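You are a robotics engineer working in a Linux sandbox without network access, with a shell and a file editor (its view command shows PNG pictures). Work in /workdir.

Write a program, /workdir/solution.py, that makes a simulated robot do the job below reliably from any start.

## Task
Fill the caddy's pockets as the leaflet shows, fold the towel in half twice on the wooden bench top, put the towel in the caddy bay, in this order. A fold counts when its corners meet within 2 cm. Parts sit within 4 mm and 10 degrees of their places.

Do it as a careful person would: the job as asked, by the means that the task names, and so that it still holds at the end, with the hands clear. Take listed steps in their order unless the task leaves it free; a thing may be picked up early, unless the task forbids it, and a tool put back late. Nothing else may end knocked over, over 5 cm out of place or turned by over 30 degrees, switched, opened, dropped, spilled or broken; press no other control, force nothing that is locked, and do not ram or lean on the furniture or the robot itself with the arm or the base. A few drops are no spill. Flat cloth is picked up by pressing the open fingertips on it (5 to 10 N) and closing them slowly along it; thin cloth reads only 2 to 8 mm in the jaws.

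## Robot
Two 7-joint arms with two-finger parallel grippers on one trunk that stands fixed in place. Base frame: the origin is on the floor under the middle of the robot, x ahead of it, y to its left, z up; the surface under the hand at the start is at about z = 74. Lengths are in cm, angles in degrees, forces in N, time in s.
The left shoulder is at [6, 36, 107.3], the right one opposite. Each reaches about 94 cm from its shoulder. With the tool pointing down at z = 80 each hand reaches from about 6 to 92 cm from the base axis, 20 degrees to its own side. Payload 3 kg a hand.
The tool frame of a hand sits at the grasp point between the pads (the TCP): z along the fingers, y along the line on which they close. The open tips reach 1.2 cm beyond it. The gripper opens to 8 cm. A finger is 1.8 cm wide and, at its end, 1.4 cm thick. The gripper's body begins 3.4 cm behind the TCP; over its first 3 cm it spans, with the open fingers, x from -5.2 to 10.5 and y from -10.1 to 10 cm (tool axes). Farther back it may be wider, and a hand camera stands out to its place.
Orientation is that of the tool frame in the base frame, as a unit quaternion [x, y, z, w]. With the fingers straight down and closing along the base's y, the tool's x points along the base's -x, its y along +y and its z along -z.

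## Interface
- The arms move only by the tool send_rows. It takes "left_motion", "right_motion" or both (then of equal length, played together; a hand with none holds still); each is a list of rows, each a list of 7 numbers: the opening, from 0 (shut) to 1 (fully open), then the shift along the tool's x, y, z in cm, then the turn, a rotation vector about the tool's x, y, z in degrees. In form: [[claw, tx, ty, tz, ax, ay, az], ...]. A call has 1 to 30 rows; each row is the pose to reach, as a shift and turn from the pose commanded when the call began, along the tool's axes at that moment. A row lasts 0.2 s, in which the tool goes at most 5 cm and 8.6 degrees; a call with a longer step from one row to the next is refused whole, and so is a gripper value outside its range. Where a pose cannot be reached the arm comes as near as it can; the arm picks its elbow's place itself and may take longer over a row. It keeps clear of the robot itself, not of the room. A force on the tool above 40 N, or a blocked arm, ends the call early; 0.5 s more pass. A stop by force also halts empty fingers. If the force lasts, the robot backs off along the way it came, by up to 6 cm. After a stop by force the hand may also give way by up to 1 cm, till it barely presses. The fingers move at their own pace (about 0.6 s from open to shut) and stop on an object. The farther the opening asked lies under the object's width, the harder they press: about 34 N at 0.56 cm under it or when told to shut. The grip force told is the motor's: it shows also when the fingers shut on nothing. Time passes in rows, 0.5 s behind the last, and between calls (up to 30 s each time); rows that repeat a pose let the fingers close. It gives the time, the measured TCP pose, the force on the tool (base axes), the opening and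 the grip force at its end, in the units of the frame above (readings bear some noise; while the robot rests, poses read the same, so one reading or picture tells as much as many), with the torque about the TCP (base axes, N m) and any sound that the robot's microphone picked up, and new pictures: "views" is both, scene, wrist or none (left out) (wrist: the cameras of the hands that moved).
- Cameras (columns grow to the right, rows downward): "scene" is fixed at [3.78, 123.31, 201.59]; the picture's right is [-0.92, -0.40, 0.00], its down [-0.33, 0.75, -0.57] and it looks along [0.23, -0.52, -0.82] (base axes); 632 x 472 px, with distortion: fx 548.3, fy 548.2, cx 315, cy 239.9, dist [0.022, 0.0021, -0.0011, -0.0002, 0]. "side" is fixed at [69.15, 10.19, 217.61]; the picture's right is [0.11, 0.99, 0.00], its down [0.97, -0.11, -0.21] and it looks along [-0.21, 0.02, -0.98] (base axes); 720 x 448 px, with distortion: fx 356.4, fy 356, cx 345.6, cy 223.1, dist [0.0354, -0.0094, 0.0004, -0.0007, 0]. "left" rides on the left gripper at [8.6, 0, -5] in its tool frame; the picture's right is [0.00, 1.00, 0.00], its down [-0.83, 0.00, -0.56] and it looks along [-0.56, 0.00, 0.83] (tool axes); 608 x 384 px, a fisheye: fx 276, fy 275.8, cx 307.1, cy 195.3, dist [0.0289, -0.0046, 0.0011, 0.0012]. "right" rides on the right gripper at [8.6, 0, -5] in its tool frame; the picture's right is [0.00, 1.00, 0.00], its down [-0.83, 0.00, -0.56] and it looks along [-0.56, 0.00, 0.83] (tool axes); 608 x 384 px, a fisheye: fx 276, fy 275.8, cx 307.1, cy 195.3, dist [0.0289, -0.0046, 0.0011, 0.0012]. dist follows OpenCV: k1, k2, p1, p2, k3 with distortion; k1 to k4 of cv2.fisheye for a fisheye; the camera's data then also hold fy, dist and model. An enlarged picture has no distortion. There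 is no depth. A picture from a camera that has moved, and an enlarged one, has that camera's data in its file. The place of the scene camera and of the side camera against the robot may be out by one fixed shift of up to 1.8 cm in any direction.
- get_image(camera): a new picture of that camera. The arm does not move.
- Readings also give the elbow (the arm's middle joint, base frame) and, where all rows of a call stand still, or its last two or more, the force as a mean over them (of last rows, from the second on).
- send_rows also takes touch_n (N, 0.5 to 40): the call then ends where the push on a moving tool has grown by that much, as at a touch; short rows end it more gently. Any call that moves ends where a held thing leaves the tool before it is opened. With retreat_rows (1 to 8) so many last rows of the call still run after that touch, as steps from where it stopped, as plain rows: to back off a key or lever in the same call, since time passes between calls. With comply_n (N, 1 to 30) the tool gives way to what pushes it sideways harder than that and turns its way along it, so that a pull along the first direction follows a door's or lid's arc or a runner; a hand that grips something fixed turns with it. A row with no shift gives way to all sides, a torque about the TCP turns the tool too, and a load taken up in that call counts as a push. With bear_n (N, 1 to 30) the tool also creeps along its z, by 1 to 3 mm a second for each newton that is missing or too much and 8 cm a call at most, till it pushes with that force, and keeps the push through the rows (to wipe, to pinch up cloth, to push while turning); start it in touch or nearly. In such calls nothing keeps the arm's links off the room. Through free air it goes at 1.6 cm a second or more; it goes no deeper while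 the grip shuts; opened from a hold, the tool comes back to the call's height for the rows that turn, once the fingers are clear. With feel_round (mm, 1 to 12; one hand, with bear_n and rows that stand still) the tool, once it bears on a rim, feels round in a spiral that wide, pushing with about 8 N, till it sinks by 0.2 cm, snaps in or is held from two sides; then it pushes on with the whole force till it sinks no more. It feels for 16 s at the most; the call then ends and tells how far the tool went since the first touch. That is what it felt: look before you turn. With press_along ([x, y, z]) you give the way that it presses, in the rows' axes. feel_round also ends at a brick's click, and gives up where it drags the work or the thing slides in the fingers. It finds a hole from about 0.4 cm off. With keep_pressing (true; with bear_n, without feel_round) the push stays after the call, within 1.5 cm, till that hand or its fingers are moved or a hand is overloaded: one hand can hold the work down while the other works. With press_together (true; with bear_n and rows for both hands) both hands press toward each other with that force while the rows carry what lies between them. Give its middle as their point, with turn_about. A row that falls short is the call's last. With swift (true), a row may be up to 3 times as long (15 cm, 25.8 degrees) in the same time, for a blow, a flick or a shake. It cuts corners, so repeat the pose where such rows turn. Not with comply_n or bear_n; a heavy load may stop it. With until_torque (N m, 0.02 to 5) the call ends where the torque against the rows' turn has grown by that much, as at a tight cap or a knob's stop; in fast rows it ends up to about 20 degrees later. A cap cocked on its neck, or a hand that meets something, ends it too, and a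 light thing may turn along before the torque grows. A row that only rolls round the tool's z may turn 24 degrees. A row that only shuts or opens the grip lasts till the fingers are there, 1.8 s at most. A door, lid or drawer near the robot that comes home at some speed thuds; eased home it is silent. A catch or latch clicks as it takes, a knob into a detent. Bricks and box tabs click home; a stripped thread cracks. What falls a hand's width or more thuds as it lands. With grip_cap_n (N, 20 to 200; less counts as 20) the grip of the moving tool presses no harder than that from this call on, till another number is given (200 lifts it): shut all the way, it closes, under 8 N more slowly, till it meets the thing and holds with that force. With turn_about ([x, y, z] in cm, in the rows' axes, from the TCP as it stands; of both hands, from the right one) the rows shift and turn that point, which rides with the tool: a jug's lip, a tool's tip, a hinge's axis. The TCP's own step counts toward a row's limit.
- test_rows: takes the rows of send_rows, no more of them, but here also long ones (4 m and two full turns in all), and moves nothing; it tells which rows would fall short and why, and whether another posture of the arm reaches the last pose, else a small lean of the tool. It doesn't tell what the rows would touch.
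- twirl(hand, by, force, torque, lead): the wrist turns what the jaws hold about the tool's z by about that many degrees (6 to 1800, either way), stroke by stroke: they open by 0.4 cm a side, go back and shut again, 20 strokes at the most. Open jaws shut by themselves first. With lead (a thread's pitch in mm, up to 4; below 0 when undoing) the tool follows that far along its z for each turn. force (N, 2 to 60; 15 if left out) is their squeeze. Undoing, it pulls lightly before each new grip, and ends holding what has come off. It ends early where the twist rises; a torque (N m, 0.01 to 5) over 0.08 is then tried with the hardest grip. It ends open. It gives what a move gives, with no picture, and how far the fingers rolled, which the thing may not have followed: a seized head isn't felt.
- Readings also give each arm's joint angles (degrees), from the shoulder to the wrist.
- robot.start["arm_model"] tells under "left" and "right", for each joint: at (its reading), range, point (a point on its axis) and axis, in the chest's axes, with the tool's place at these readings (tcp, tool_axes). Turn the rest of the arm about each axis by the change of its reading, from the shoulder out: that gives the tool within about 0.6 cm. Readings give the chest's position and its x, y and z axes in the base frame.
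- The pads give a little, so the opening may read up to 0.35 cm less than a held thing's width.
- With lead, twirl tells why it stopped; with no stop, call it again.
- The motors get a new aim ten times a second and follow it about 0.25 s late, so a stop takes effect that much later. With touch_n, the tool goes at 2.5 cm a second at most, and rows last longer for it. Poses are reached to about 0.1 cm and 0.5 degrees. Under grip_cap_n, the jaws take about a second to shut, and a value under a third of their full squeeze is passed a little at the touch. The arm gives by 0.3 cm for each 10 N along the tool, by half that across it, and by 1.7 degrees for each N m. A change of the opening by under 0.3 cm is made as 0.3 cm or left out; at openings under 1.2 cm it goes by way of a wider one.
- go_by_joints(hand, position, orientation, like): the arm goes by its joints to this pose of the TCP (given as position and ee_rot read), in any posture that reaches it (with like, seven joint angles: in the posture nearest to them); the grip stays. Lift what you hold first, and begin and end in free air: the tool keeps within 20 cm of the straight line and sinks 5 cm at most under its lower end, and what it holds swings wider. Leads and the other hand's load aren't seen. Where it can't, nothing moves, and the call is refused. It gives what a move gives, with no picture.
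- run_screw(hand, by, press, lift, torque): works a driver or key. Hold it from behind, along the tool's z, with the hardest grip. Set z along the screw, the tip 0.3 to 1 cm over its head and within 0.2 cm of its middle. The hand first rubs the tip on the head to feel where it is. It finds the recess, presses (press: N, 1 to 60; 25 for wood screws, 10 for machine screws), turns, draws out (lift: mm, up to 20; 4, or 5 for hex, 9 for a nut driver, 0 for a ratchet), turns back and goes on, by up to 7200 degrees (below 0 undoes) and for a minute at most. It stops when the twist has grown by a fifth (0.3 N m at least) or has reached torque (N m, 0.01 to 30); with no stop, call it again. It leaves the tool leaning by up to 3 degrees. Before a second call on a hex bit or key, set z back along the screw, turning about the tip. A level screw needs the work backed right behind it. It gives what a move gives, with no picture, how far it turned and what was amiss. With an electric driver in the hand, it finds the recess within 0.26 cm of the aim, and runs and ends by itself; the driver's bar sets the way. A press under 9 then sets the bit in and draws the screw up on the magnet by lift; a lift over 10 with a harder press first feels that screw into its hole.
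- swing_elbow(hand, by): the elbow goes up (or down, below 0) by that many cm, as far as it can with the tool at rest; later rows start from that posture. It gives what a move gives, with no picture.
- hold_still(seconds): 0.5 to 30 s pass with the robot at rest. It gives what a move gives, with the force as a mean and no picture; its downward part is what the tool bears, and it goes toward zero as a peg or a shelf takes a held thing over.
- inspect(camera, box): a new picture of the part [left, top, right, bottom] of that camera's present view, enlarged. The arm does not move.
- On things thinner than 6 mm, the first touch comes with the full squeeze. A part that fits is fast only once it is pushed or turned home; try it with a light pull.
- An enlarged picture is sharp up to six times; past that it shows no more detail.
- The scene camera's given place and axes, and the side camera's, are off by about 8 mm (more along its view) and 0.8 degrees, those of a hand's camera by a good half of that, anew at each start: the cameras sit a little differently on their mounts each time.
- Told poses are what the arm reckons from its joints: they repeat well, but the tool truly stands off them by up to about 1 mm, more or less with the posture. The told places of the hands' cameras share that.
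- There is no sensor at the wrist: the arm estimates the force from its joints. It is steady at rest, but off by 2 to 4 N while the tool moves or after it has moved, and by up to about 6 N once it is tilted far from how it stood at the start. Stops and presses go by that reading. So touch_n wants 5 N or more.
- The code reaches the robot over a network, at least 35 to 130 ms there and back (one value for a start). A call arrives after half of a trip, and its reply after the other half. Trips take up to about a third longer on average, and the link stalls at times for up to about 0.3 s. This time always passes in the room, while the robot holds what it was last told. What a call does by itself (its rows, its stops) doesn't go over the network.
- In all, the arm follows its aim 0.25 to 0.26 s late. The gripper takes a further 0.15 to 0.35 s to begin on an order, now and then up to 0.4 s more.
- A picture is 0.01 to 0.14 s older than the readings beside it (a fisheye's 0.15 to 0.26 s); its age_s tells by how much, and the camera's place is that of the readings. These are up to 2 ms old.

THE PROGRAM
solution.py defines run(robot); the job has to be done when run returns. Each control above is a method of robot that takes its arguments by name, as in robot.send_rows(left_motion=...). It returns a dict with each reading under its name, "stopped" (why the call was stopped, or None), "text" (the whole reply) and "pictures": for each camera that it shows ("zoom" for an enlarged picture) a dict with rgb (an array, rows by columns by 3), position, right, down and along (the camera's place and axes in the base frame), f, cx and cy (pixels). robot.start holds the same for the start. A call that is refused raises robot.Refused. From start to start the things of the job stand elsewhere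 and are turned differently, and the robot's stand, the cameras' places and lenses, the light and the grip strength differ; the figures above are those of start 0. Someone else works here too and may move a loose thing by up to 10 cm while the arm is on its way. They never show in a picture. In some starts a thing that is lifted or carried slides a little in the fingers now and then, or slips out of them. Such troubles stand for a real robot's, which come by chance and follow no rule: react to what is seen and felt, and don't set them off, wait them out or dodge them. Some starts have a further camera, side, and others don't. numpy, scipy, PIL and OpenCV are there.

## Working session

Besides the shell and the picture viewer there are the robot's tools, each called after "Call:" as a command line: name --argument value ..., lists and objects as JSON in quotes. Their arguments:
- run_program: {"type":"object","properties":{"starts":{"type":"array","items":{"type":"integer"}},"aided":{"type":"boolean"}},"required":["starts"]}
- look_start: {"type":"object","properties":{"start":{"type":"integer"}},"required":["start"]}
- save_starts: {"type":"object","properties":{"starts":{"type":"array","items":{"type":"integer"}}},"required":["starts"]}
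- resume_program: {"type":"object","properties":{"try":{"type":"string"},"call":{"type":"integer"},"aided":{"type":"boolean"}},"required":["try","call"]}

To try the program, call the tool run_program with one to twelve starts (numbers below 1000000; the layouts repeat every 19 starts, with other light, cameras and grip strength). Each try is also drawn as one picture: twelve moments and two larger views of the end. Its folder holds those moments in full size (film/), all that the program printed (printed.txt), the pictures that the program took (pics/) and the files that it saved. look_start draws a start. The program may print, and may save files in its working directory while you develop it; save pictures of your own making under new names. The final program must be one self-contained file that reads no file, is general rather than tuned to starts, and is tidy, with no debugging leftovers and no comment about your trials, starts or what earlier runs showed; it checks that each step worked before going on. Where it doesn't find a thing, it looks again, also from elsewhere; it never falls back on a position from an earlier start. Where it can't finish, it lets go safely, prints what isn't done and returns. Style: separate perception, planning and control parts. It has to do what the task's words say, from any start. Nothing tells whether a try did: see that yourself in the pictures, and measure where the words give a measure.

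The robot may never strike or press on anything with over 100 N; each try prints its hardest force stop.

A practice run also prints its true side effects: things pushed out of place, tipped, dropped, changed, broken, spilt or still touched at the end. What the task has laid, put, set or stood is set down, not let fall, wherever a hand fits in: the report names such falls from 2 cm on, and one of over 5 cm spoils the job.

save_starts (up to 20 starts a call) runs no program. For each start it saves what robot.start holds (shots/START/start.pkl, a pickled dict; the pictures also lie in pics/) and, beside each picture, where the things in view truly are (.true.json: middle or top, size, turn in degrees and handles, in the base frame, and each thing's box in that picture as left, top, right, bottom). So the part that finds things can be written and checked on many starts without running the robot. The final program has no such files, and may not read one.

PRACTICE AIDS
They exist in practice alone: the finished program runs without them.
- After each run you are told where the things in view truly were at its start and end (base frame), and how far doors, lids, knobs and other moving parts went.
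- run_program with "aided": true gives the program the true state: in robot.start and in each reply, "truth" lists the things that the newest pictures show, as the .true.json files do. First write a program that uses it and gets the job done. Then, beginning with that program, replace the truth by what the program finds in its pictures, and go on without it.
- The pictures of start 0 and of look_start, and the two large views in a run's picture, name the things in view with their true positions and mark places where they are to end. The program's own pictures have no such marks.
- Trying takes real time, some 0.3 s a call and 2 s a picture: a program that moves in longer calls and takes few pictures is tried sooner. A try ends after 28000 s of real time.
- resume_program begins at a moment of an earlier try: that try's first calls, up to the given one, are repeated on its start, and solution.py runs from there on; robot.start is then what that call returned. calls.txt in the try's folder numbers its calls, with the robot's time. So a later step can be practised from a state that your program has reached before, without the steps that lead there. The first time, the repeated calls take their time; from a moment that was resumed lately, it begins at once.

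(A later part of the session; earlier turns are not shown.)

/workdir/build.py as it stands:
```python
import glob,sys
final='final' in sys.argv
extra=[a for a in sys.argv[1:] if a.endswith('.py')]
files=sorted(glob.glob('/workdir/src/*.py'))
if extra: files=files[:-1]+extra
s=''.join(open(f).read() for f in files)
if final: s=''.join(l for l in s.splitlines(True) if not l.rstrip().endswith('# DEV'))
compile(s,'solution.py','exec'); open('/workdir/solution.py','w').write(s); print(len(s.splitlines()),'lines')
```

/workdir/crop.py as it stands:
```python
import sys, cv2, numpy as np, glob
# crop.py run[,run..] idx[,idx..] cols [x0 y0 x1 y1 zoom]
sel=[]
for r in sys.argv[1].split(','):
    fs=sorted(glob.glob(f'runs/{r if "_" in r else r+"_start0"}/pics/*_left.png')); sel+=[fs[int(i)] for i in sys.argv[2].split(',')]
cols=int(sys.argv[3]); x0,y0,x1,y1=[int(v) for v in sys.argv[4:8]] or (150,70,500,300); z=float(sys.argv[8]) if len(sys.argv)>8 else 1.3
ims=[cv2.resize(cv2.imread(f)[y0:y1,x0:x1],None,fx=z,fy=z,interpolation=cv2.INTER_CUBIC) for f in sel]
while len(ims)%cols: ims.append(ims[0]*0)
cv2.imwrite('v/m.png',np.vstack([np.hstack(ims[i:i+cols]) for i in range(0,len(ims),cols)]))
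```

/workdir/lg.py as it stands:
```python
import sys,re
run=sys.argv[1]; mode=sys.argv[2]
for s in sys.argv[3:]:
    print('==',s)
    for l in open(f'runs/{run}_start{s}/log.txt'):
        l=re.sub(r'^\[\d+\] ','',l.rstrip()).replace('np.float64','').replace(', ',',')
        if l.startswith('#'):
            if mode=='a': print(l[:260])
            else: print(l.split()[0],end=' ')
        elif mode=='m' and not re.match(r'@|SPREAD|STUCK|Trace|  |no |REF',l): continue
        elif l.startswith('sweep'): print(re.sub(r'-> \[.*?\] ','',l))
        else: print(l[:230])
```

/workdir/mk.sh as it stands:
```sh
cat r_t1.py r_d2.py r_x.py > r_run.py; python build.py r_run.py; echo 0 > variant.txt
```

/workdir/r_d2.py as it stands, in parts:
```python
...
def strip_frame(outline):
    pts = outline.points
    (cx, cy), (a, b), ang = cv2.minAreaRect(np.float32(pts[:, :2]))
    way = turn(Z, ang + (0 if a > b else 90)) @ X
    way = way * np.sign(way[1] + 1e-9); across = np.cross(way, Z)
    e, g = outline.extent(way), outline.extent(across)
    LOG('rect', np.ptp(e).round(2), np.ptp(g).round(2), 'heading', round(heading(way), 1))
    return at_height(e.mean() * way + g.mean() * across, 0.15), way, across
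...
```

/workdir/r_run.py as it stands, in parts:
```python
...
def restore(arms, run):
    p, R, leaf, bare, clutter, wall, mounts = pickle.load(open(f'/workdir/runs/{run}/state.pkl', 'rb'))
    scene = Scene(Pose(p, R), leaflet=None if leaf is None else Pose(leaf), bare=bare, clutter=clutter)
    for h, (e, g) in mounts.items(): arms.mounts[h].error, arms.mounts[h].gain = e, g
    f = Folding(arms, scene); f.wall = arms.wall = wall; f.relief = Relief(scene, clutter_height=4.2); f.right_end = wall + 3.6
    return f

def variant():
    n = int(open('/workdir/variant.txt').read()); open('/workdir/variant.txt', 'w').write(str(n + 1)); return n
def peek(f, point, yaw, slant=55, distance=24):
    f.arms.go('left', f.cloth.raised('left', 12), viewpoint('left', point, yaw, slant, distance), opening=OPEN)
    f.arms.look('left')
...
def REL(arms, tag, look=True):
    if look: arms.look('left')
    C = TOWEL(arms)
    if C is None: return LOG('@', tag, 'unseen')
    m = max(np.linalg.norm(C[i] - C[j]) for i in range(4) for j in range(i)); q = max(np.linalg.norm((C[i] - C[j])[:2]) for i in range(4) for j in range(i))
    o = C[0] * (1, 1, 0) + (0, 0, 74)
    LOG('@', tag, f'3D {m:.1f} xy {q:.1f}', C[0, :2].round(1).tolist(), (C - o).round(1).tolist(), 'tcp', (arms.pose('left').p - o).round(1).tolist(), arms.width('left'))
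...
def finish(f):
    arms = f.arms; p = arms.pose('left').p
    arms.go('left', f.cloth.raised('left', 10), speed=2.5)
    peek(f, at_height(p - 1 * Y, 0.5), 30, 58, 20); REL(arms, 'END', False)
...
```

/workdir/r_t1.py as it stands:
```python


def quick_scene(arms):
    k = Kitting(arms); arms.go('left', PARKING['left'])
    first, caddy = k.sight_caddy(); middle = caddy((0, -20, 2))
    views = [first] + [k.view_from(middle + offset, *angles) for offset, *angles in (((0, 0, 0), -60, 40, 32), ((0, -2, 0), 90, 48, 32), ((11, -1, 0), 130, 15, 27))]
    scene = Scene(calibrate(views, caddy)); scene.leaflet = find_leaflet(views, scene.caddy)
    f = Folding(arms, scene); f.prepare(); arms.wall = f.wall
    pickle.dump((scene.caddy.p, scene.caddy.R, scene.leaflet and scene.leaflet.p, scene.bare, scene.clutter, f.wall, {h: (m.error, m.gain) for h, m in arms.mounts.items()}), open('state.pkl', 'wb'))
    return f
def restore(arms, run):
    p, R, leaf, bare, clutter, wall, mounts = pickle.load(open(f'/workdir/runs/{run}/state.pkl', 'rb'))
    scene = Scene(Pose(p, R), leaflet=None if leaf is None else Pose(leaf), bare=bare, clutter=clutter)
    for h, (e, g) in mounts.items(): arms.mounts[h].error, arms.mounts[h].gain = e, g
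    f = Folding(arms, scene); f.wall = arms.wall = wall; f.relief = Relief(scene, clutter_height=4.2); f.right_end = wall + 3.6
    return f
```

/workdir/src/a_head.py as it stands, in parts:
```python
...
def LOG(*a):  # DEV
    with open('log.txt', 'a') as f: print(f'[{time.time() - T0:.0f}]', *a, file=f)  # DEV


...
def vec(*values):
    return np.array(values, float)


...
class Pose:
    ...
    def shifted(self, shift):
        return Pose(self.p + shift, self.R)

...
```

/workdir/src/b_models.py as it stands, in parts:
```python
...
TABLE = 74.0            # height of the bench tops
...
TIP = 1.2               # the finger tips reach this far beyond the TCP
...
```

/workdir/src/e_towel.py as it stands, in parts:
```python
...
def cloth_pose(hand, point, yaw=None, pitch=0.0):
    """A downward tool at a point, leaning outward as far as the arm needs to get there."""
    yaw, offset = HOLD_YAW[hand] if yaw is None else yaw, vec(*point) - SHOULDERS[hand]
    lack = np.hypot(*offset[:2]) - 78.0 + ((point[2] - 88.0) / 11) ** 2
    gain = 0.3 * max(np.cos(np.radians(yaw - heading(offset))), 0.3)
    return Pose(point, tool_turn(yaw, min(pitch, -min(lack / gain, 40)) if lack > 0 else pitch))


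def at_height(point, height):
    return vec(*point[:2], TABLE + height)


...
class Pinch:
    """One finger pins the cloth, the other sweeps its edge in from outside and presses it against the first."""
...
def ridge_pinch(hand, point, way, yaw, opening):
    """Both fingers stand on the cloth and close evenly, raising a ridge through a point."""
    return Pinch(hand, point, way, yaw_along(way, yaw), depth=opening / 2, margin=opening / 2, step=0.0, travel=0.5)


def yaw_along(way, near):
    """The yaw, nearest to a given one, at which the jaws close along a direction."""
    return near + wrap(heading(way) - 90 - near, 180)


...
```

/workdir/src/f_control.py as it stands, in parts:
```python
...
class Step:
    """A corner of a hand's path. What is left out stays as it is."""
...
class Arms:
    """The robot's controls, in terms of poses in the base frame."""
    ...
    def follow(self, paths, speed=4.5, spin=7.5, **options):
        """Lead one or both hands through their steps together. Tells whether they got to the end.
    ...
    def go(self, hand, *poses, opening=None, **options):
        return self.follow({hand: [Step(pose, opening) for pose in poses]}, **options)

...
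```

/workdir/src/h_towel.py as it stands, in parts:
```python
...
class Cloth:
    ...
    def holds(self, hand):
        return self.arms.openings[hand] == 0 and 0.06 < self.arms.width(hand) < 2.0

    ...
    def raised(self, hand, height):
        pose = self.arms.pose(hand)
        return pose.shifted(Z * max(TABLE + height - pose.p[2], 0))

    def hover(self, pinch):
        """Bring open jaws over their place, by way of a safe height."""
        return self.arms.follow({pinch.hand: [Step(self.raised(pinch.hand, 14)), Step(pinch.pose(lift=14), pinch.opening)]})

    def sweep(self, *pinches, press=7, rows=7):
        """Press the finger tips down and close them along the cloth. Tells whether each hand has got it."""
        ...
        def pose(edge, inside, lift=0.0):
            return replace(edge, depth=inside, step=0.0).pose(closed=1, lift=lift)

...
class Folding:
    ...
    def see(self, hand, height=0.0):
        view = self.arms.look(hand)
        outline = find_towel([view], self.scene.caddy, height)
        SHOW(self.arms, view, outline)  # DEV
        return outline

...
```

Call:
resume_program --try "062_start0" --call 77 --aided true

```text
start 0: the program ran to its end; ended at 192 s after 22 calls; force stops 0; side effects: none; picture: runs/074_start0/film.png
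truly, at the start (base frame, cm): spare servo middle [42.7, -13.2, 77.2], turned -90.0 degrees; grease pot middle [53.1, -10.1, 77.6], turned -118.0 degrees; fuse case middle [38.1, -13.2, 77.3], turned -90.0 degrees; spare motor middle [47.7, -13.2, 78.5], turned -90.0 degrees; purple cell middle [62.9, -11.0, 78.6], turned -90.0 degrees; purple cell middle [62.9, -15.4, 78.6], turned -90.0 degrees; battery pack middle [54.4, -23.1, 75.0], turned -175.0 degrees; towel middle [50.5, 39.5, 76.1], its own corners [[55.9, 37.6, 74.1], [53.2, 50.4, 75.6], [51.2, 48.2, 74.1], [39.9, 30.4, 74.1]], 25% lying open; wooden bench top top [67.5, 37.0, 74.0], turned 90.0 degrees; caddy bay top [50.5, 13.0, 74.6], turned -90.0 degrees; processor module middle [57.1, -52.8, 76.4], turned -90.0 degrees; cube relay middle [62.7, -57.3, 76.9], turned -90.0 degrees; cube relay middle [62.7, -51.1, 76.9], turned -90.0 degrees; module board middle [65.5, -57.3, 75.0], turned -90.0 degrees; driver module middle [68.3, -57.3, 76.6], turned -90.0 degrees; driver module middle [68.3, -51.3, 76.6], turned -90.0 degrees
truly, at the end (base frame, cm): spare servo middle [42.7, -13.2, 77.2], turned -90.0 degrees; grease pot middle [53.1, -10.1, 77.6], turned -118.0 degrees; fuse case middle [38.1, -13.2, 77.3], turned -90.0 degrees; spare motor middle [47.7, -13.2, 78.5], turned -90.0 degrees; purple cell middle [62.9, -11.0, 78.6], turned -90.0 degrees; purple cell middle [62.9, -15.4, 78.6], turned -90.0 degrees; battery pack middle [54.4, -23.1, 75.0], turned -175.0 degrees; towel middle [42.7, 43.4, 74.5], its own corners [[37.0, 33.2, 74.1], [36.0, 33.5, 74.6], [37.7, 33.1, 74.8], [37.1, 37.2, 76.8]], 26% lying open; wooden bench top top [67.5, 37.0, 74.0], turned 90.0 degrees; caddy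 bay top [50.5, 13.0, 74.6], turned -90.0 degrees; spares board middle [50.5, -13.2, 75.2], turned -90.0 degrees; pit caddy middle [50.5, 9.0, 75.5], turned -90.0 degrees; pit kit leaflet middle [80.0, 23.4, 87.3], turned -94.0 degrees; processor module middle [57.1, -52.8, 76.4], turned -90.0 degrees
```

```bash
cd /workdir && python lg.py 074 m 0; ls runs/074_start0/pics | wc -l; python crop.py 074 -7,-6,-5,-4,-3,-2,-1 4 150 70 500 300 1.1
```

```text
== 0
#0 @ FOLD1 3D 39.8 xy 39.8 [37.2,24.8] [[0.0,0.0,0.1],[-1.0,0.2,0.6],[-0.9,39.8,0.5],[-0.5,39.3,0.1]] tcp [3.7,22.4,32.8] 7.99
@ shut 3D 35.8 xy 35.8 [37.2,24.8] [[0.0,0.0,0.1],[-1.0,0.2,0.6],[-0.6,35.4,1.0],[-0.4,35.8,0.4]] tcp [5.5,34.4,1.4] 0.42
#1 @ bias 0.5183260231152784
@ held 3D 7.8 xy 7.7 [37.0,33.2] [[0.0,0.0,0.1],[-1.0,0.3,0.5],[0.2,7.0,1.7],[0.6,7.7,1.5]] tcp [6.0,6.0,2.3] 0.42
@ jaws 1.5 0 0 3D 8.3 xy 8.1 [37.0,33.2] [[0.0,0.0,0.1],[-1.0,0.3,0.6],[-0.1,7.6,2.0],[0.2,8.1,2.1]] tcp [6.0,6.7,2.4] 1.76
@ jaws 3.2 0 0 3D 8.3 xy 8.1 [37.0,33.2] [[0.0,0.0,0.1],[-1.0,0.3,0.6],[-0.1,7.8,1.9],[0.3,8.1,2.0]] tcp [6.1,7.6,2.3] 3.47
@ jaws 3.2 2 0 3D 6.4 xy 5.7 [37.0,33.2] [[0.0,0.0,0.1],[-1.0,0.3,0.6],[0.0,5.4,2.6],[0.3,5.7,2.9]] tcp [6.0,6.5,2.3] 5.47
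@ jaws 3.2 4.4 0 3D 4.8 xy 4.1 [37.0,33.2] [[0.0,0.0,0.1],[-1.0,0.3,0.6],[0.8,0.0,1.5],[0.1,4.0,2.8]] tcp [6.1,5.4,2.4] 7.92
@ END 3D 4.8 xy 4.1 [37.0,33.2] [[0.0,0.0,0.1],[-1.0,0.3,0.6],[0.7,-0.1,0.8],[0.1,4.0,2.8]] tcp [-0.1,0.9,10.0] 7.92
18
```

View /workdir/v/m.png

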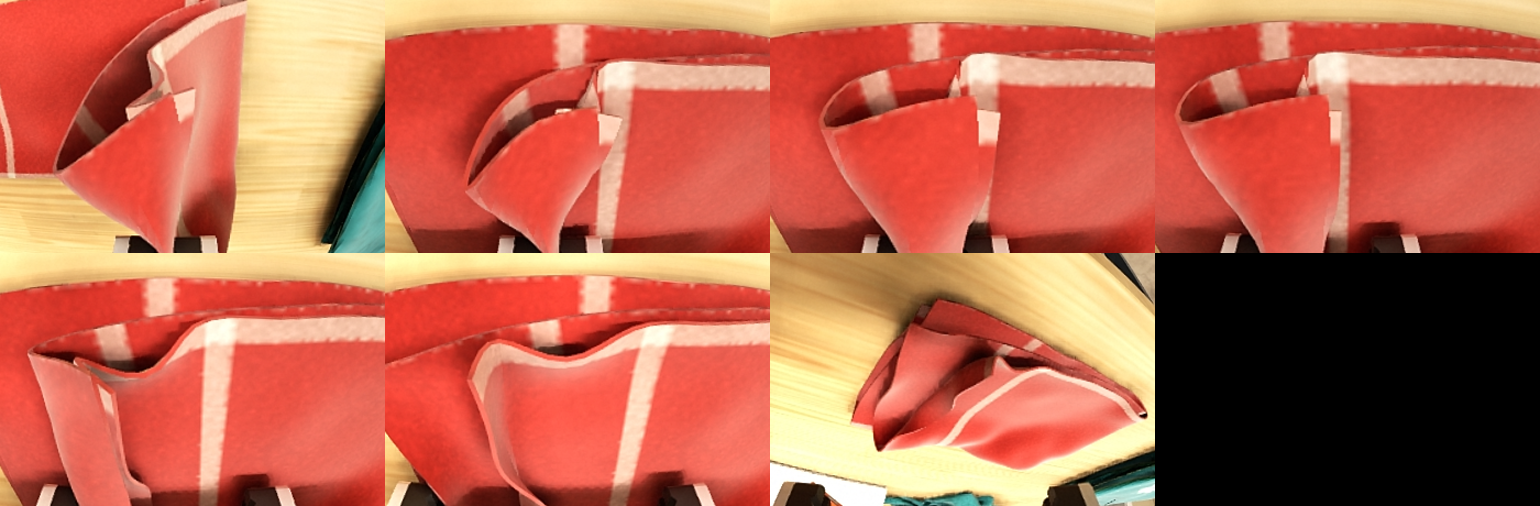

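```bash
cd /workdir && tail -24 runs/074_start0/calls.txt | cut -c1-150; cat > r_x.py <<'E'
def run(robot):
    arms = Arms(robot); f = restore(arms, '038_start0'); cloth = f.cloth
    try:
        v = variant(); s = arms.pose('left')
        path = [[(0, -3, 0.3), (0, -5.5, 0.3), (0, -8, 0.0), (0, -10, 0)], [(0, -3, 0.8), (0, -5.5, 0.8), (0, -8, 0.3), (0, -10, -0.2)]][v]
        for d in path:
            arms.go('left', s.shifted(vec(*d)), speed=1.0); REL(arms, f'plough {d}')
        finish(f)
    except Exception: LOG(__import__('traceback').format_exc())
E
sh mk.sh
```

```text
76 157.2 s send_rows
77 161.4 s send_rows
78 161.7 s get_image
79 164.2 s send_rows
80 165.9 s send_rows
81 167.2 s send_rows
82 171.0 s send_rows
83 171.1 s get_image
84 173.2 s send_rows
85 175.7 s send_rows
86 175.8 s get_image
87 179.6 s send_rows
88 179.7 s get_image
89 181.2 s send_rows
90 181.3 s get_image
91 182.9 s send_rows
92 183.0 s get_image
93 184.5 s send_rows
94 184.6 s get_image
95 186.0 s send_rows
96 186.2 s get_image
97 187.6 s send_rows
98 191.9 s send_rows
99 192.1 s get_image
2281 lines
```

Call:
resume_program --try "074_start0" --call 96 --aided true

```text
start 0: the program ran to its end; ended at 198 s after 11 calls; force stops 0; side effects: none; picture: runs/075_start0/film.png
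truly, at the start (base frame, cm): spare servo middle [42.7, -13.2, 77.2], turned -90.0 degrees; grease pot middle [53.1, -10.1, 77.6], turned -118.0 degrees; fuse case middle [38.1, -13.2, 77.3], turned -90.0 degrees; spare motor middle [47.7, -13.2, 78.5], turned -90.0 degrees; purple cell middle [62.9, -11.0, 78.6], turned -90.0 degrees; purple cell middle [62.9, -15.4, 78.6], turned -90.0 degrees; battery pack middle [54.4, -23.1, 75.0], turned -175.0 degrees; towel middle [50.5, 39.5, 76.1], its own corners [[55.9, 37.6, 74.1], [53.2, 50.4, 75.6], [51.2, 48.2, 74.1], [39.9, 30.4, 74.1]], 25% lying open; wooden bench top top [67.5, 37.0, 74.0], turned 90.0 degrees; caddy bay top [50.5, 13.0, 74.6], turned -90.0 degrees; processor module middle [57.1, -52.8, 76.4], turned -90.0 degrees; cube relay middle [62.7, -57.3, 76.9], turned -90.0 degrees; cube relay middle [62.7, -51.1, 76.9], turned -90.0 degrees; module board middle [65.5, -57.3, 75.0], turned -90.0 degrees; driver module middle [68.3, -57.3, 76.6], turned -90.0 degrees; driver module middle [68.3, -51.3, 76.6], turned -90.0 degrees
truly, at the end (base frame, cm): spare servo middle [42.7, -13.2, 77.2], turned -90.0 degrees; grease pot middle [53.1, -10.1, 77.6], turned -118.0 degrees; fuse case middle [38.1, -13.2, 77.3], turned -90.0 degrees; spare motor middle [47.7, -13.2, 78.5], turned -90.0 degrees; purple cell middle [62.9, -11.0, 78.6], turned -90.0 degrees; purple cell middle [62.9, -15.4, 78.6], turned -90.0 degrees; battery pack middle [54.4, -23.1, 75.0], turned -175.0 degrees; towel middle [42.7, 43.3, 74.5], its own corners [[37.0, 33.2, 74.1], [35.9, 33.5, 74.6], [37.7, 33.1, 74.8], [36.8, 36.2, 76.0]], 26% lying open; wooden bench top top [67.5, 37.0, 74.0], turned 90.0 degrees; caddy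 bay top [50.5, 12.9, 74.6], turned -90.0 degrees; pit caddy middle [50.5, 8.9, 75.5], turned -90.0 degrees; spares board middle [50.5, -13.2, 75.2], turned -90.0 degrees; pit kit leaflet middle [80.0, 23.4, 87.3], turned -94.0 degrees; processor module middle [57.1, -52.8, 76.4], turned -90.0 degrees
```

```bash
cd /workdir && python lg.py 075 m 0; python crop.py 075 -5,-4,-3,-2,-1 3 110 40 540 330 1.1
```

```text
== 0
@ plough (0,-3,0.3) 3D 4.8 xy 4.1 [37.0,33.2] [[0.0,0.0,0.1],[-1.0,0.3,0.6],[0.7,-0.1,0.8],[0.1,4.0,2.8]] tcp [6.0,2.4,2.7] 7.92
@ plough (0,-5.5,0.3) 3D 4.0 xy 3.5 [37.0,33.2] [[0.0,0.0,0.1],[-1.1,0.3,0.6],[0.7,-0.1,0.8],[-0.1,3.3,2.4]] tcp [6.1,-0.1,2.6] 7.92
@ plough (0,-8,0.0) 3D 3.2 xy 3.0 [37.0,33.2] [[0.0,0.0,0.1],[-1.1,0.3,0.6],[0.7,-0.1,0.8],[-0.2,2.8,1.7]] tcp [6.1,-2.6,2.3] 7.92
@ plough (0,-10,0) 3D 3.6 xy 3.2 [37.0,33.2] [[0.0,0.0,0.1],[-1.1,0.3,0.6],[0.7,-0.1,0.8],[-0.2,3.0,2.0]] tcp [6.1,-4.6,2.4] 7.91
@ END 3D 3.6 xy 3.2 [37.0,33.2] [[0.0,0.0,0.1],[-1.1,0.3,0.6],[0.7,-0.1,0.8],[-0.2,3.0,2.0]] tcp [0.0,-9.1,10.0] 7.92
```

View /workdir/v/m.png

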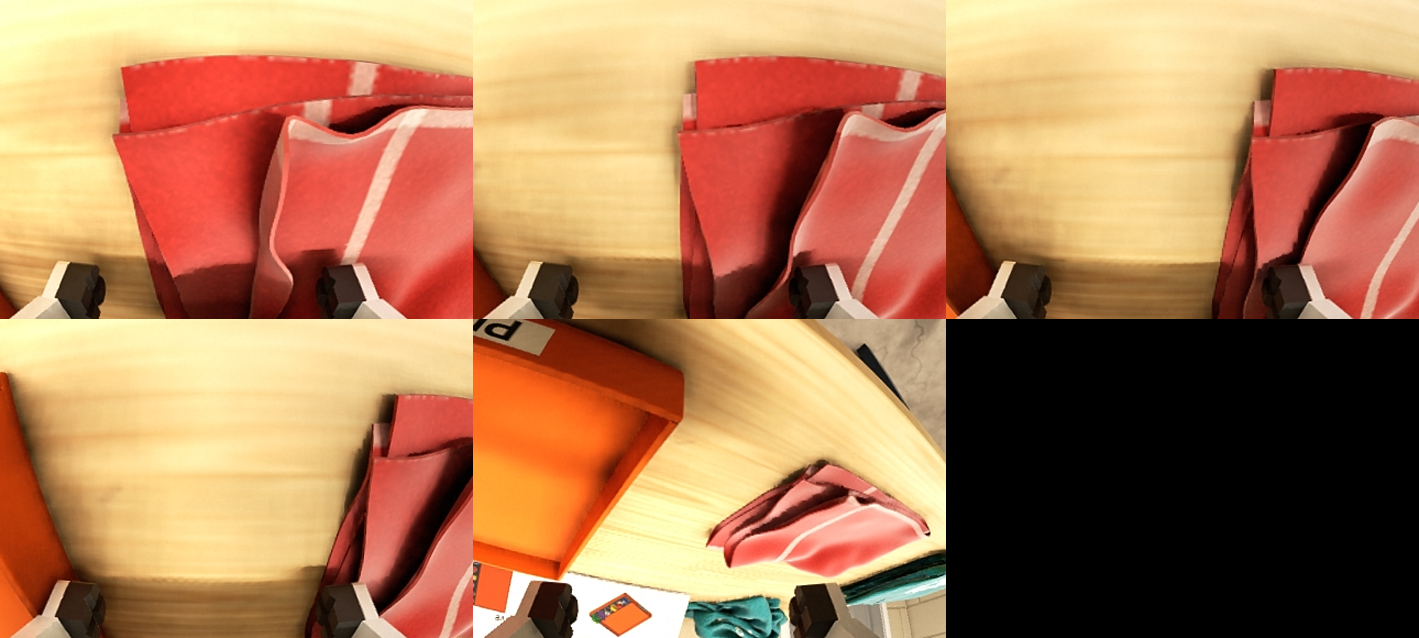

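```bash
cd /workdir && cat > r_x.py <<'E'
def run(robot):
    arms = Arms(robot); f = restore(arms, '038_start0'); cloth = f.cloth
    try:
        for point, yaw, slant, d in (((37, 48, 75), 0, 70, 15), ((37, 38, 75), 0, 70, 15), ((43, 43, 75), 0, 10, 24), ((43, 52, 75), -90, 66, 17), ((43, 34, 75), 90, 62, 19)):
            peek(f, vec(*point), yaw, slant, d)
    except Exception: LOG(__import__('traceback').format_exc())
E
sh mk.sh; tail -2 runs/075_start0/calls.txt
```

```text
2278 lines
106 197.7 s send_rows
107 197.8 s get_image
```

Call:
resume_program --try "075_start0" --call 107 --aided true

```text
start 0: the program ran to its end; ended at 217 s after 10 calls; force stops 0; side effects: none; picture: runs/076_start0/film.png
truly, at the start (base frame, cm): spare servo middle [42.7, -13.2, 77.2], turned -90.0 degrees; grease pot middle [53.1, -10.1, 77.6], turned -118.0 degrees; fuse case middle [38.1, -13.2, 77.3], turned -90.0 degrees; spare motor middle [47.7, -13.2, 78.5], turned -90.0 degrees; purple cell middle [62.9, -11.0, 78.6], turned -90.0 degrees; purple cell middle [62.9, -15.4, 78.6], turned -90.0 degrees; battery pack middle [54.4, -23.1, 75.0], turned -175.0 degrees; towel middle [50.5, 39.5, 76.1], its own corners [[55.9, 37.6, 74.1], [53.2, 50.4, 75.6], [51.2, 48.2, 74.1], [39.9, 30.4, 74.1]], 25% lying open; wooden bench top top [67.5, 37.0, 74.0], turned 90.0 degrees; caddy bay top [50.5, 13.0, 74.6], turned -90.0 degrees; processor module middle [57.1, -52.8, 76.4], turned -90.0 degrees; cube relay middle [62.7, -57.3, 76.9], turned -90.0 degrees; cube relay middle [62.7, -51.1, 76.9], turned -90.0 degrees; module board middle [65.5, -57.3, 75.0], turned -90.0 degrees; driver module middle [68.3, -57.3, 76.6], turned -90.0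 degrees; driver module middle [68.3, -51.3, 76.6], turned -90.0 degrees
truly, at the end (base frame, cm): spare servo middle [42.7, -13.2, 77.2], turned -90.0 degrees; grease pot middle [53.1, -10.1, 77.6], turned -118.0 degrees; fuse case middle [38.1, -13.2, 77.3], turned -90.0 degrees; spare motor middle [47.7, -13.2, 78.5], turned -90.0 degrees; purple cell middle [62.9, -11.0, 78.6], turned -90.0 degrees; purple cell middle [62.9, -15.4, 78.6], turned -90.0 degrees; battery pack middle [54.4, -23.1, 75.0], turned -175.0 degrees; towel middle [42.7, 43.3, 74.5], its own corners [[37.0, 33.2, 74.1], [35.9, 33.5, 74.6], [37.7, 33.1, 74.8], [36.8, 36.2, 76.0]], 26% lying open; wooden bench top top [67.5, 37.0, 74.0], turned 90.0 degrees; caddy bay top [50.5, 12.9, 74.6], turned -90.0 degrees; pit caddy middle [50.5, 8.9, 75.5], turned -90.0 degrees; spares board middle [50.5, -13.2, 75.2], turned -90.0 degrees; pit kit leaflet middle [80.0, 23.4, 87.3], turned -94.0 degrees; processor module middle [57.1, -52.8, 76.4], turned -90.0 degrees
```

```bash
cd /workdir && cat runs/076_start0/log.txt | cut -c1-200; python crop.py 076 -5,-4,-3,-2,-1 3 90 50 530 330 1.2
```

```text
[22]    SHORT [[15.12, 19.58]] [<[32.8  48.   81.14] yaw -180.0 z [ 0.59 -0.   -0.81]>] time_s: 199.6 | left_position: [35.34, 33.4, 84.14] | left_ee_rot: [-0.153, 0.957, 0.038, 0.244] | left_wrist_fo
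[25]    SHORT [[6.8, 18.55]] [<[32.8  38.   81.14] yaw 180.0 z [ 0.59 -0.   -0.81]>] time_s: 200.9 | left_position: [35.24, 33.64, 85.76] | left_ee_rot: [-0.145, 0.957, 0.037, 0.248] | left_wrist_forc
```

View /workdir/v/m.png

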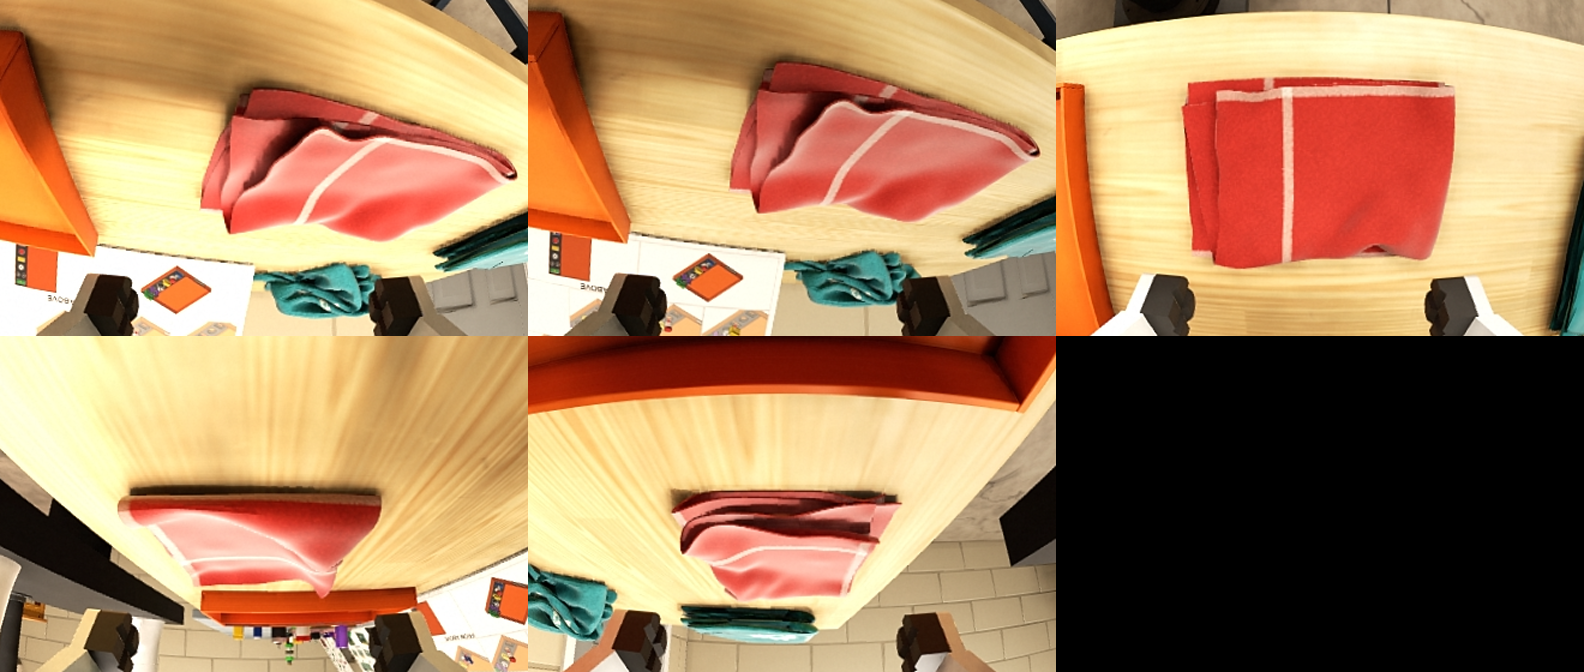

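```bash
cd /workdir && for r in 069 070 071 072 067 066; do python lg.py $r m 0 | cut -c1-220; done; grep -h "@" runs/01[45]_start1/log.txt | tail -5 | cut -c1-200
```

```text
== 0
#0 @ FOLD1 pairs 1.1 0.8 max 39.8 [[37.2,24.8,74.1],[36.2,25.0,74.6],[36.3,64.6,74.5],[36.7,64.1,74.1]]
@ shut pairs 1.1 1.8 max 37.1 [[37.1,25.0,74.1],[36.1,25.2,74.5],[37.7,62.0,77.0],[37.8,62.1,75.2]] 0.62
#1 @ top pairs 1.2 1.8 max 26.7 [[36.9,32.1,74.1],[35.9,32.4,74.6],[36.8,53.6,90.0],[37.5,54.1,88.4]]
@ held 2 pairs 1.0 1.8 max 5.5 [[37.1,32.4,74.1],[36.2,32.6,74.5],[36.8,36.8,76.8],[37.7,37.7,75.5]] [42.97 35.59 76.51]
#2 @ FOLD2 pairs 0.9 2.5 max 2.6 [[36.9,32.3,74.1],[36.0,32.5,74.3],[37.0,30.7,74.1],[37.5,31.8,76.3]]
   SHORT [[6.4,11.09]] [<[35.5  34.05 83.16] yaw -180.0 z [ 0.47 -0.   -0.88]>] time_s: 189.8 | left_position: [37.03,35.9,89.1] | left_ee_rot: [0.002,0.989,0.001,0.147] | left_wrist_force: [0.1,0.8,3.7] | left_moment: [
== 0
#0 @ FOLD1 pairs 1.1 0.8 max 39.8 [[37.2,24.8,74.1],[36.2,25.0,74.6],[36.3,64.6,74.5],[36.7,64.1,74.1]]
@ shut pairs 1.2 0.4 max 35.9 [[37.1,25.2,74.1],[36.1,25.5,74.6],[36.7,61.0,74.8],[36.9,61.1,74.5]] 0.5
#1 @ top pairs 1.1 0.4 max 22.7 [[37.0,33.2,74.1],[36.0,33.4,74.6],[36.6,51.6,87.2],[36.7,51.9,86.9]]
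@ held 2 pairs 1.2 0.3 max 5.0 [[37.1,33.2,74.1],[36.1,33.5,74.6],[37.0,37.9,75.5],[37.0,38.1,75.3]] [43.1 37.9 76.4]
#2 @ FOLD2 pairs 1.1 4.5 max 4.5 [[37.0,33.2,74.1],[36.0,33.5,74.5],[37.8,31.4,74.3],[37.0,35.3,76.3]]
== 0
#0 @ FOLD1 pairs 1.1 0.8 max 39.8 [[37.2,24.8,74.1],[36.2,25.0,74.6],[36.3,64.6,74.5],[36.7,64.1,74.1]]
@ shut pairs 1.1 0.9 max 35.7 [[37.1,25.1,74.1],[36.1,25.3,74.5],[36.6,60.2,75.2],[36.8,60.8,74.6]] 0.42
#1 @ top pairs 1.2 0.9 max 23.0 [[37.0,33.2,74.1],[36.0,33.5,74.6],[36.6,51.8,86.9],[36.6,52.6,86.5]]
@ held 2 pairs 1.2 0.9 max 7.6 [[37.0,33.2,74.1],[36.0,33.5,74.6],[37.0,39.4,77.3],[37.3,40.2,77.0]] [43.1  38.79 77.56]
#2 @ FOLD2 pairs 1.1 3.9 max 3.9 [[37.0,33.2,74.1],[36.0,33.5,74.5],[37.9,31.8,74.8],[37.1,35.4,76.0]]
== 0
@ hang 2 pairs 3.0 3.6 max 3.9 [[28.1,60.7,77.3],[26.6,62.6,79.0],[30.3,63.1,79.4],[28.2,61.1,77.2]] [27.95 56.26 96.98] 0.29
@ held 2 pairs 2.3 3.4 max 3.4 [[34.1,62.1,74.1],[35.6,63.6,74.9],[36.4,63.9,74.1],[34.0,61.5,74.1]] [52.02 56.29 76.07]
#0 @ FOLD2 pairs 2.1 3.4 max 3.4 [[34.4,62.2,74.1],[35.8,63.6,74.9],[36.7,63.9,74.1],[34.2,61.6,74.1]]
== 0
#0 @ FOLD1 pairs 1.1 0.8 max 39.8 [[37.2,24.8,74.1],[36.2,25.0,74.6],[36.3,64.6,74.5],[36.7,64.1,74.1]]
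@ shut pairs 1.1 0.7 max 38.2 [[38.4,25.6,74.1],[37.4,25.7,74.6],[37.4,63.8,74.5],[37.7,63.3,74.1]] 0.36
@ lift 2 pairs 1.0 0.7 max 34.7 [[38.7,27.3,74.1],[37.8,27.5,74.6],[37.8,62.0,74.4],[38.1,61.5,74.1]] 0.36
@ hang 2 pairs 2.6 2.1 max 3.2 [[40.9,62.6,79.0],[39.0,60.9,79.2],[40.0,63.9,78.7],[41.5,62.5,79.0]] [ 44.97  65.45 101.01] 0.36
@ held 2 pairs 2.6 3.2 max 3.2 [[41.1,50.6,74.4],[38.5,50.5,74.1],[39.5,52.4,75.0],[41.2,49.9,74.1]] [44.96 31.26 76.14]
#1 @ FOLD2 pairs 2.6 3.2 max 3.2 [[41.1,50.3,74.4],[38.5,50.3,74.1],[39.5,52.1,75.1],[41.2,49.6,74.1]]
== 0
#0 @ FOLD1 pairs 1.1 0.8 max 39.8 [[37.2,24.8,74.1],[36.2,25.0,74.6],[36.3,64.6,74.5],[36.7,64.1,74.1]]
@ gathered pairs 1.3 0.6 max 37.5 [[37.2,25.7,74.1],[36.2,26.4,74.4],[36.1,63.1,74.5],[36.6,63.2,74.1]] 1.69 [42.67 44.58 75.44]
@ open pairs 1.3 0.6 max 37.8 [[37.2,25.6,74.1],[36.1,26.2,74.4],[36.1,63.3,74.5],[36.6,63.4,74.1]]
@ gathered pairs 1.8 1.5 max 35.0 [[37.5,27.0,74.1],[36.2,28.2,74.5],[35.9,61.0,74.7],[36.9,62.0,74.1]] 0.29 [42.62 44.67 75.46]
@ lift 2 pairs 1.8 1.6 max 31.6 [[37.1,28.8,74.1],[35.8,30.0,74.5],[35.8,59.4,74.7],[36.9,60.4,74.1]] 0.29
```

```bash
cd /workdir && cat >> r_d2.py <<'E'
def inch(f, point, way, by, opening=5.6, step=-0.2, press=5):
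    arms, cloth = f.arms, f.cloth
    p = Pinch('left', point, way, yaw_along(way, 0), depth=0.0, margin=opening, step=step)
    cloth.hover(p); arms.go('left', p.pose(lift=2.5), speed=3); arms.go('left', p.pose(lift=0.5), speed=0.6)
    arms.follow({'left': [Step(rows=4)]}, bear_n=press); REL(arms, 'pressed')
    z = arms.pose('left').p[2] - p.pose().p[2]
    arms.follow({'left': [Step(p.pose(by / opening, z), opening - by, rows=6), Step(rows=2)]}, bear_n=press); REL(arms, 'drawn')
    arms.go('left', arms.pose('left').shifted(2 * Z), arms.pose('left').shifted(6 * Z), speed=1.2); REL(arms, 'off')
def top(f, point):
    peek(f, point, 0, 10, 24); REL(f.arms, 'TOP', False)
E
cat > r_x.py <<'E'
def run(robot):
    arms = Arms(robot); f = restore(arms, '038_start0'); cloth = f.cloth
    try:
        v = variant()
        inch(f, vec([40.0, 44.5][v], 34.2, 74), Y, 2.2); finish(f); top(f, vec(43, 43, 75))
    except Exception: LOG(__import__('traceback').format_exc())
E
sh mk.sh
```

```text
2288 lines
```

Call:
resume_program --try "075_start0" --call 107 --aided true

```text
start 0: the program ran to its end; ended at 217 s after 14 calls; force stops 0; side effects: none; picture: runs/077_start0/film.png
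truly, at the start (base frame, cm): spare servo middle [42.7, -13.2, 77.2], turned -90.0 degrees; grease pot middle [53.1, -10.1, 77.6], turned -118.0 degrees; fuse case middle [38.1, -13.2, 77.3], turned -90.0 degrees; spare motor middle [47.7, -13.2, 78.5], turned -90.0 degrees; purple cell middle [62.9, -11.0, 78.6], turned -90.0 degrees; purple cell middle [62.9, -15.4, 78.6], turned -90.0 degrees; battery pack middle [54.4, -23.1, 75.0], turned -175.0 degrees; towel middle [50.5, 39.5, 76.1], its own corners [[55.9, 37.6, 74.1], [53.2, 50.4, 75.6], [51.2, 48.2, 74.1], [39.9, 30.4, 74.1]], 25% lying open; wooden bench top top [67.5, 37.0, 74.0], turned 90.0 degrees; caddy bay top [50.5, 13.0, 74.6], turned -90.0 degrees; processor module middle [57.1, -52.8, 76.4], turned -90.0 degrees; cube relay middle [62.7, -57.3, 76.9], turned -90.0 degrees; cube relay middle [62.7, -51.1, 76.9], turned -90.0 degrees; module board middle [65.5, -57.3, 75.0], turned -90.0 degrees; driver module middle [68.3, -57.3, 76.6], turned -90.0 degrees; driver module middle [68.3, -51.3, 76.6], turned -90.0 degrees
truly, at the end (base frame, cm): spare servo middle [42.7, -13.2, 77.2], turned -90.0 degrees; grease pot middle [53.1, -10.1, 77.6], turned -118.0 degrees; fuse case middle [38.1, -13.2, 77.3], turned -90.0 degrees; spare motor middle [47.7, -13.2, 78.5], turned -90.0 degrees; purple cell middle [62.9, -11.0, 78.6], turned -90.0 degrees; purple cell middle [62.9, -15.4, 78.6], turned -90.0 degrees; battery pack middle [54.4, -23.1, 75.0], turned -175.0 degrees; towel middle [42.7, 42.9, 74.5], its own corners [[37.0, 33.1, 74.1], [36.1, 33.3, 74.4], [38.0, 32.4, 74.5], [37.2, 35.4, 76.8]], 25% lying open; wooden bench top top [67.5, 37.0, 74.0], turned 90.0 degrees; caddy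 bay top [50.5, 12.9, 74.6], turned -90.0 degrees; spares board middle [50.5, -13.2, 75.2], turned -90.0 degrees; pit caddy middle [50.5, 8.9, 75.5], turned -90.0 degrees; pit kit leaflet middle [80.0, 23.4, 87.3], turned -94.0 degrees; folded team t-shirt middle [48.9, 77.7, 77.1], turned -89.0 degrees; processor module middle [57.1, -52.8, 76.4], turned -90.0 degrees; folded team t-shirt middle [49.8, 78.2, 75.0], turned -91.0 degrees
```

Call:
resume_program --try "075_start0" --call 107 --aided true

```text
start 0: the program ran to its end; ended at 216 s after 14 calls; force stops 0; side effects: none; picture: runs/078_start0/film.png
truly, at the start (base frame, cm): spare servo middle [42.7, -13.2, 77.2], turned -90.0 degrees; grease pot middle [53.1, -10.1, 77.6], turned -118.0 degrees; fuse case middle [38.1, -13.2, 77.3], turned -90.0 degrees; spare motor middle [47.7, -13.2, 78.5], turned -90.0 degrees; purple cell middle [62.9, -11.0, 78.6], turned -90.0 degrees; purple cell middle [62.9, -15.4, 78.6], turned -90.0 degrees; battery pack middle [54.4, -23.1, 75.0], turned -175.0 degrees; towel middle [50.5, 39.5, 76.1], its own corners [[55.9, 37.6, 74.1], [53.2, 50.4, 75.6], [51.2, 48.2, 74.1], [39.9, 30.4, 74.1]], 25% lying open; wooden bench top top [67.5, 37.0, 74.0], turned 90.0 degrees; caddy bay top [50.5, 13.0, 74.6], turned -90.0 degrees; processor module middle [57.1, -52.8, 76.4], turned -90.0 degrees; cube relay middle [62.7, -57.3, 76.9], turned -90.0 degrees; cube relay middle [62.7, -51.1, 76.9], turned -90.0 degrees; module board middle [65.5, -57.3, 75.0], turned -90.0 degrees; driver module middle [68.3, -57.3, 76.6], turned -90.0 degrees; driver module middle [68.3, -51.3, 76.6], turned -90.0 degrees
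truly, at the end (base frame, cm): spare servo middle [42.7, -13.2, 77.2], turned -90.0 degrees; grease pot middle [53.1, -10.1, 77.6], turned -118.0 degrees; fuse case middle [38.1, -13.2, 77.3], turned -90.0 degrees; spare motor middle [47.7, -13.2, 78.5], turned -90.0 degrees; purple cell middle [62.9, -11.0, 78.6], turned -90.0 degrees; purple cell middle [62.9, -15.4, 78.6], turned -90.0 degrees; battery pack middle [54.4, -23.1, 75.0], turned -175.0 degrees; towel middle [42.6, 43.2, 74.5], its own corners [[36.9, 33.3, 74.1], [35.9, 33.5, 74.4], [37.6, 33.1, 74.7], [36.7, 35.8, 75.9]], 26% lying open; wooden bench top top [67.5, 37.0, 74.0], turned 90.0 degrees; caddy bay top [50.5, 12.9, 74.6], turned -90.0 degrees; spares board middle [50.5, -13.2, 75.2], turned -90.0 degrees; folded team t-shirt middle [48.9, 77.7, 77.1], turned -89.0 degrees; folded team t-shirt middle [49.8, 78.2, 75.0], turned -91.0 degrees; pit kit leaflet middle [80.0, 23.4, 87.3], turned -94.0 degrees; team t-shirt middle [78.5, 60.8, 76.6], its own corners (two of the hem, then the upper outer ends) [[84.0, 63.1, 74.6], [81.4, 58.5, 74.2], [77.6, 64.2, 74.1], [78.6, 46.2, 74.7]], the middle of its top edge [74.5, 57.0, 74.2], 20% lying open; pit caddy middle [50.5, 8.9, 75.5], turned -90.0 degrees
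```

```bash
cd /workdir && python lg.py 077 m 0; python lg.py 078 m 0; python crop.py 077,078 -5,-4,-2,-1 4 110 40 530 330 0.95
```

```text
== 0
@ pressed 3D 4.0 xy 3.5 [36.9,33.3] [[0.0,0.0,0.1],[-1.0,0.2,0.2],[0.8,-0.2,0.3],[-0.1,3.2,2.3]] tcp [3.1,3.6,1.7] 5.61
@ drawn 3D 4.7 xy 3.7 [37.0,33.5] [[0.0,0.0,0.1],[-0.9,0.1,0.2],[0.8,-0.2,0.3],[0.1,3.4,3.3]] tcp [3.1,2.5,1.7] 3.21
@ off 3D 3.9 xy 3.1 [37.0,33.1] [[0.0,0.0,0.1],[-0.9,0.2,0.4],[1.0,-0.7,0.5],[0.2,2.3,2.8]] tcp [3.0,2.9,7.6] 3.36
@ END 3D 3.9 xy 3.1 [37.0,33.1] [[0.0,0.0,0.1],[-0.9,0.2,0.4],[1.0,-0.7,0.5],[0.2,2.3,2.8]] tcp [-3.1,-1.6,10.1] 7.99
   SHORT [[8.58,29.45]] [<[44.66 43.   90.57] yaw -180.0 z [-0.41 -0.   -0.91]>] time_s: 216.5 | left_position: [39.1,36.94,88.11] | left_ee_rot: [-0.136,0.991,0.003,0.009] | left_wrist_force: [-0.3,0.6,1.3] | left_moment: [-0.11,
@ TOP 3D 3.9 xy 3.1 [37.0,33.1] [[0.0,0.0,0.1],[-0.9,0.2,0.4],[1.0,-0.7,0.5],[0.2,2.3,2.8]] tcp [2.1,3.8,14.1] 7.99
== 0
@ pressed 3D 3.6 xy 3.3 [37.0,33.2] [[0.0,0.0,0.1],[-1.1,0.3,0.6],[0.7,-0.1,0.8],[-0.2,3.1,2.0]] tcp [7.5,3.8,1.7] 5.63
@ drawn 3D 3.2 xy 2.9 [36.9,33.3] [[0.0,0.0,0.1],[-1.0,0.2,0.5],[0.7,-0.2,0.6],[-0.3,2.5,1.9]] tcp [7.6,2.7,1.7] 3.23
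@ off 3D 3.1 xy 2.8 [36.9,33.3] [[0.0,0.0,0.1],[-1.0,0.2,0.4],[0.7,-0.2,0.7],[-0.2,2.5,1.9]] tcp [7.5,2.6,7.5] 3.25
@ END 3D 3.1 xy 2.8 [36.9,33.3] [[0.0,0.0,0.1],[-1.0,0.2,0.4],[0.7,-0.2,0.7],[-0.2,2.5,1.9]] tcp [1.4,-1.9,10.0] 7.99
@ TOP 3D 3.1 xy 2.8 [36.9,33.3] [[0.0,0.0,0.1],[-1.0,0.2,0.4],[0.7,-0.2,0.7],[-0.2,2.5,1.9]] tcp [7.8,9.7,16.6] 7.99
```

View /workdir/v/m.png

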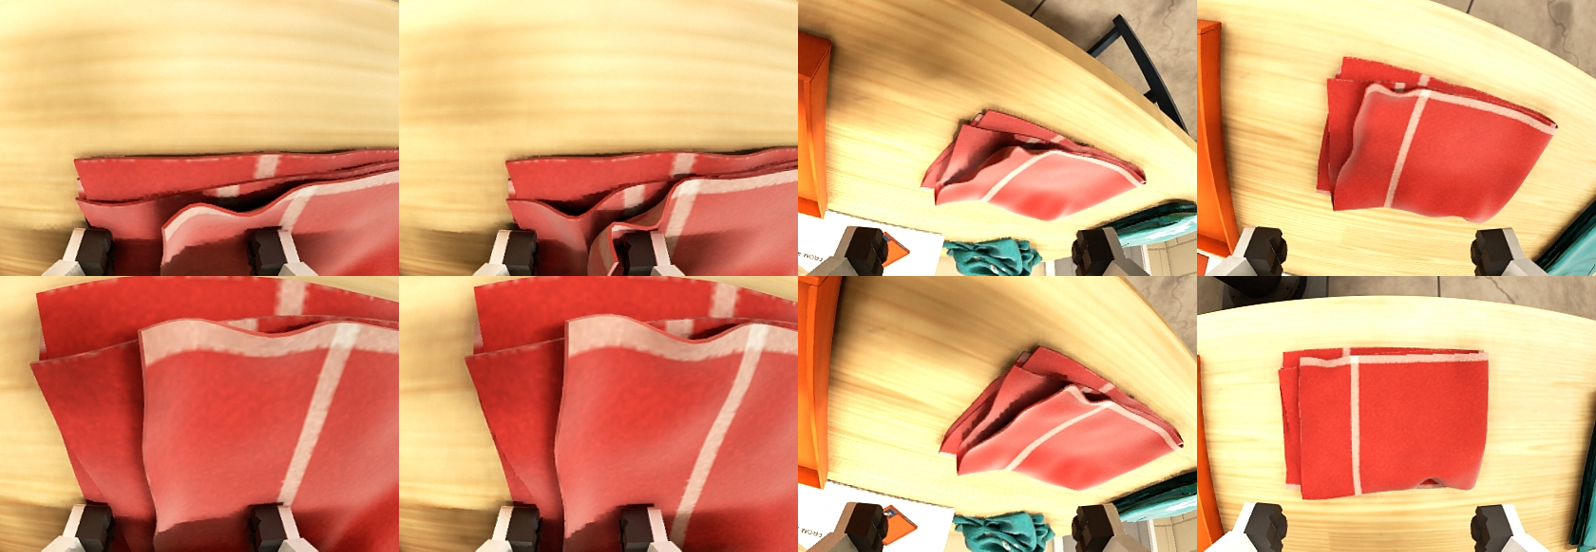

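```bash
cd /workdir
cat >> r_d2.py <<'E'
def tent(f, lift=5.5, inset=1.2, side=0.0, tip=1.2, opening=8.0, first=4.8):
    arms, cloth = f.arms, f.cloth
    o = f.see('left', 0.15); REL(arms, 'FOLD1', False)
    c, way, across = strip_frame(o)
    p = ridge_pinch('left', c + (6.9 - inset) * across, -way, 0, first)
    cloth.hover(p); cloth.sweep(p, rows=10, press=7); REL(arms, 'shut')
    arms.go('left', cloth.raised('left', lift), speed=1.0); REL(arms, 'lift')
    arms.follow({'left': [Step(opening=opening, rows=5), Step()]})
    q = lambda h: cloth_pose('left', at_height(c + side * across, h), p.yaw)
    arms.go('left', cloth.raised('left', 9), q(9), speed=2); REL(arms, 'over')
    arms.go('left', q(TIP + tip), speed=1.2); REL(arms, 'astride')
    arms.follow({'left': [Step(opening=0.0, rows=8), Step()]}); REL(arms, 'clamped')
    return cloth.holds('left')
def edge_lay(f, y=33, low=2.0, hang=23):
    arms, cloth = f.arms, f.cloth
    at = lambda x, y, h, yaw=0: cloth_pose('left', (x, f.wall + y, TABLE + h), yaw)
    arms.go('left', cloth.raised('left', 16), at(44, 24, hang), speed=2); REL(arms, 'up')
    arms.go('left', at(36, y, hang, -45), at(28, y, hang, -90), speed=2, spin=5); REL(arms, 'hang')
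    if not arms.go('left', at(28, y, 8, -90), at(32, y, 3.5, -90), at(49, y, 3, -90), at(52, y, low, -90), speed=2): return
    REL(arms, 'held')
    e = arms.pose('left').shifted(2.5 * X)
    arms.follow({'left': [Step(e, 5.0, rows=4), Step(rows=2), Step(e.shifted(2 * X + 9 * Z))]}, speed=2)
    peek(f, vec(44, f.wall + y, 75), -90, 15, 28); REL(arms, 'END', False)
E
cat > r_x.py <<'E'
def run(robot):
    arms = Arms(robot); f = restore(arms, '038_start0'); cloth = f.cloth
    try:
        if tent(f): edge_lay(f)
    except Exception: LOG(__import__('traceback').format_exc())
E
sh mk.sh
```

```text
2310 lines
```

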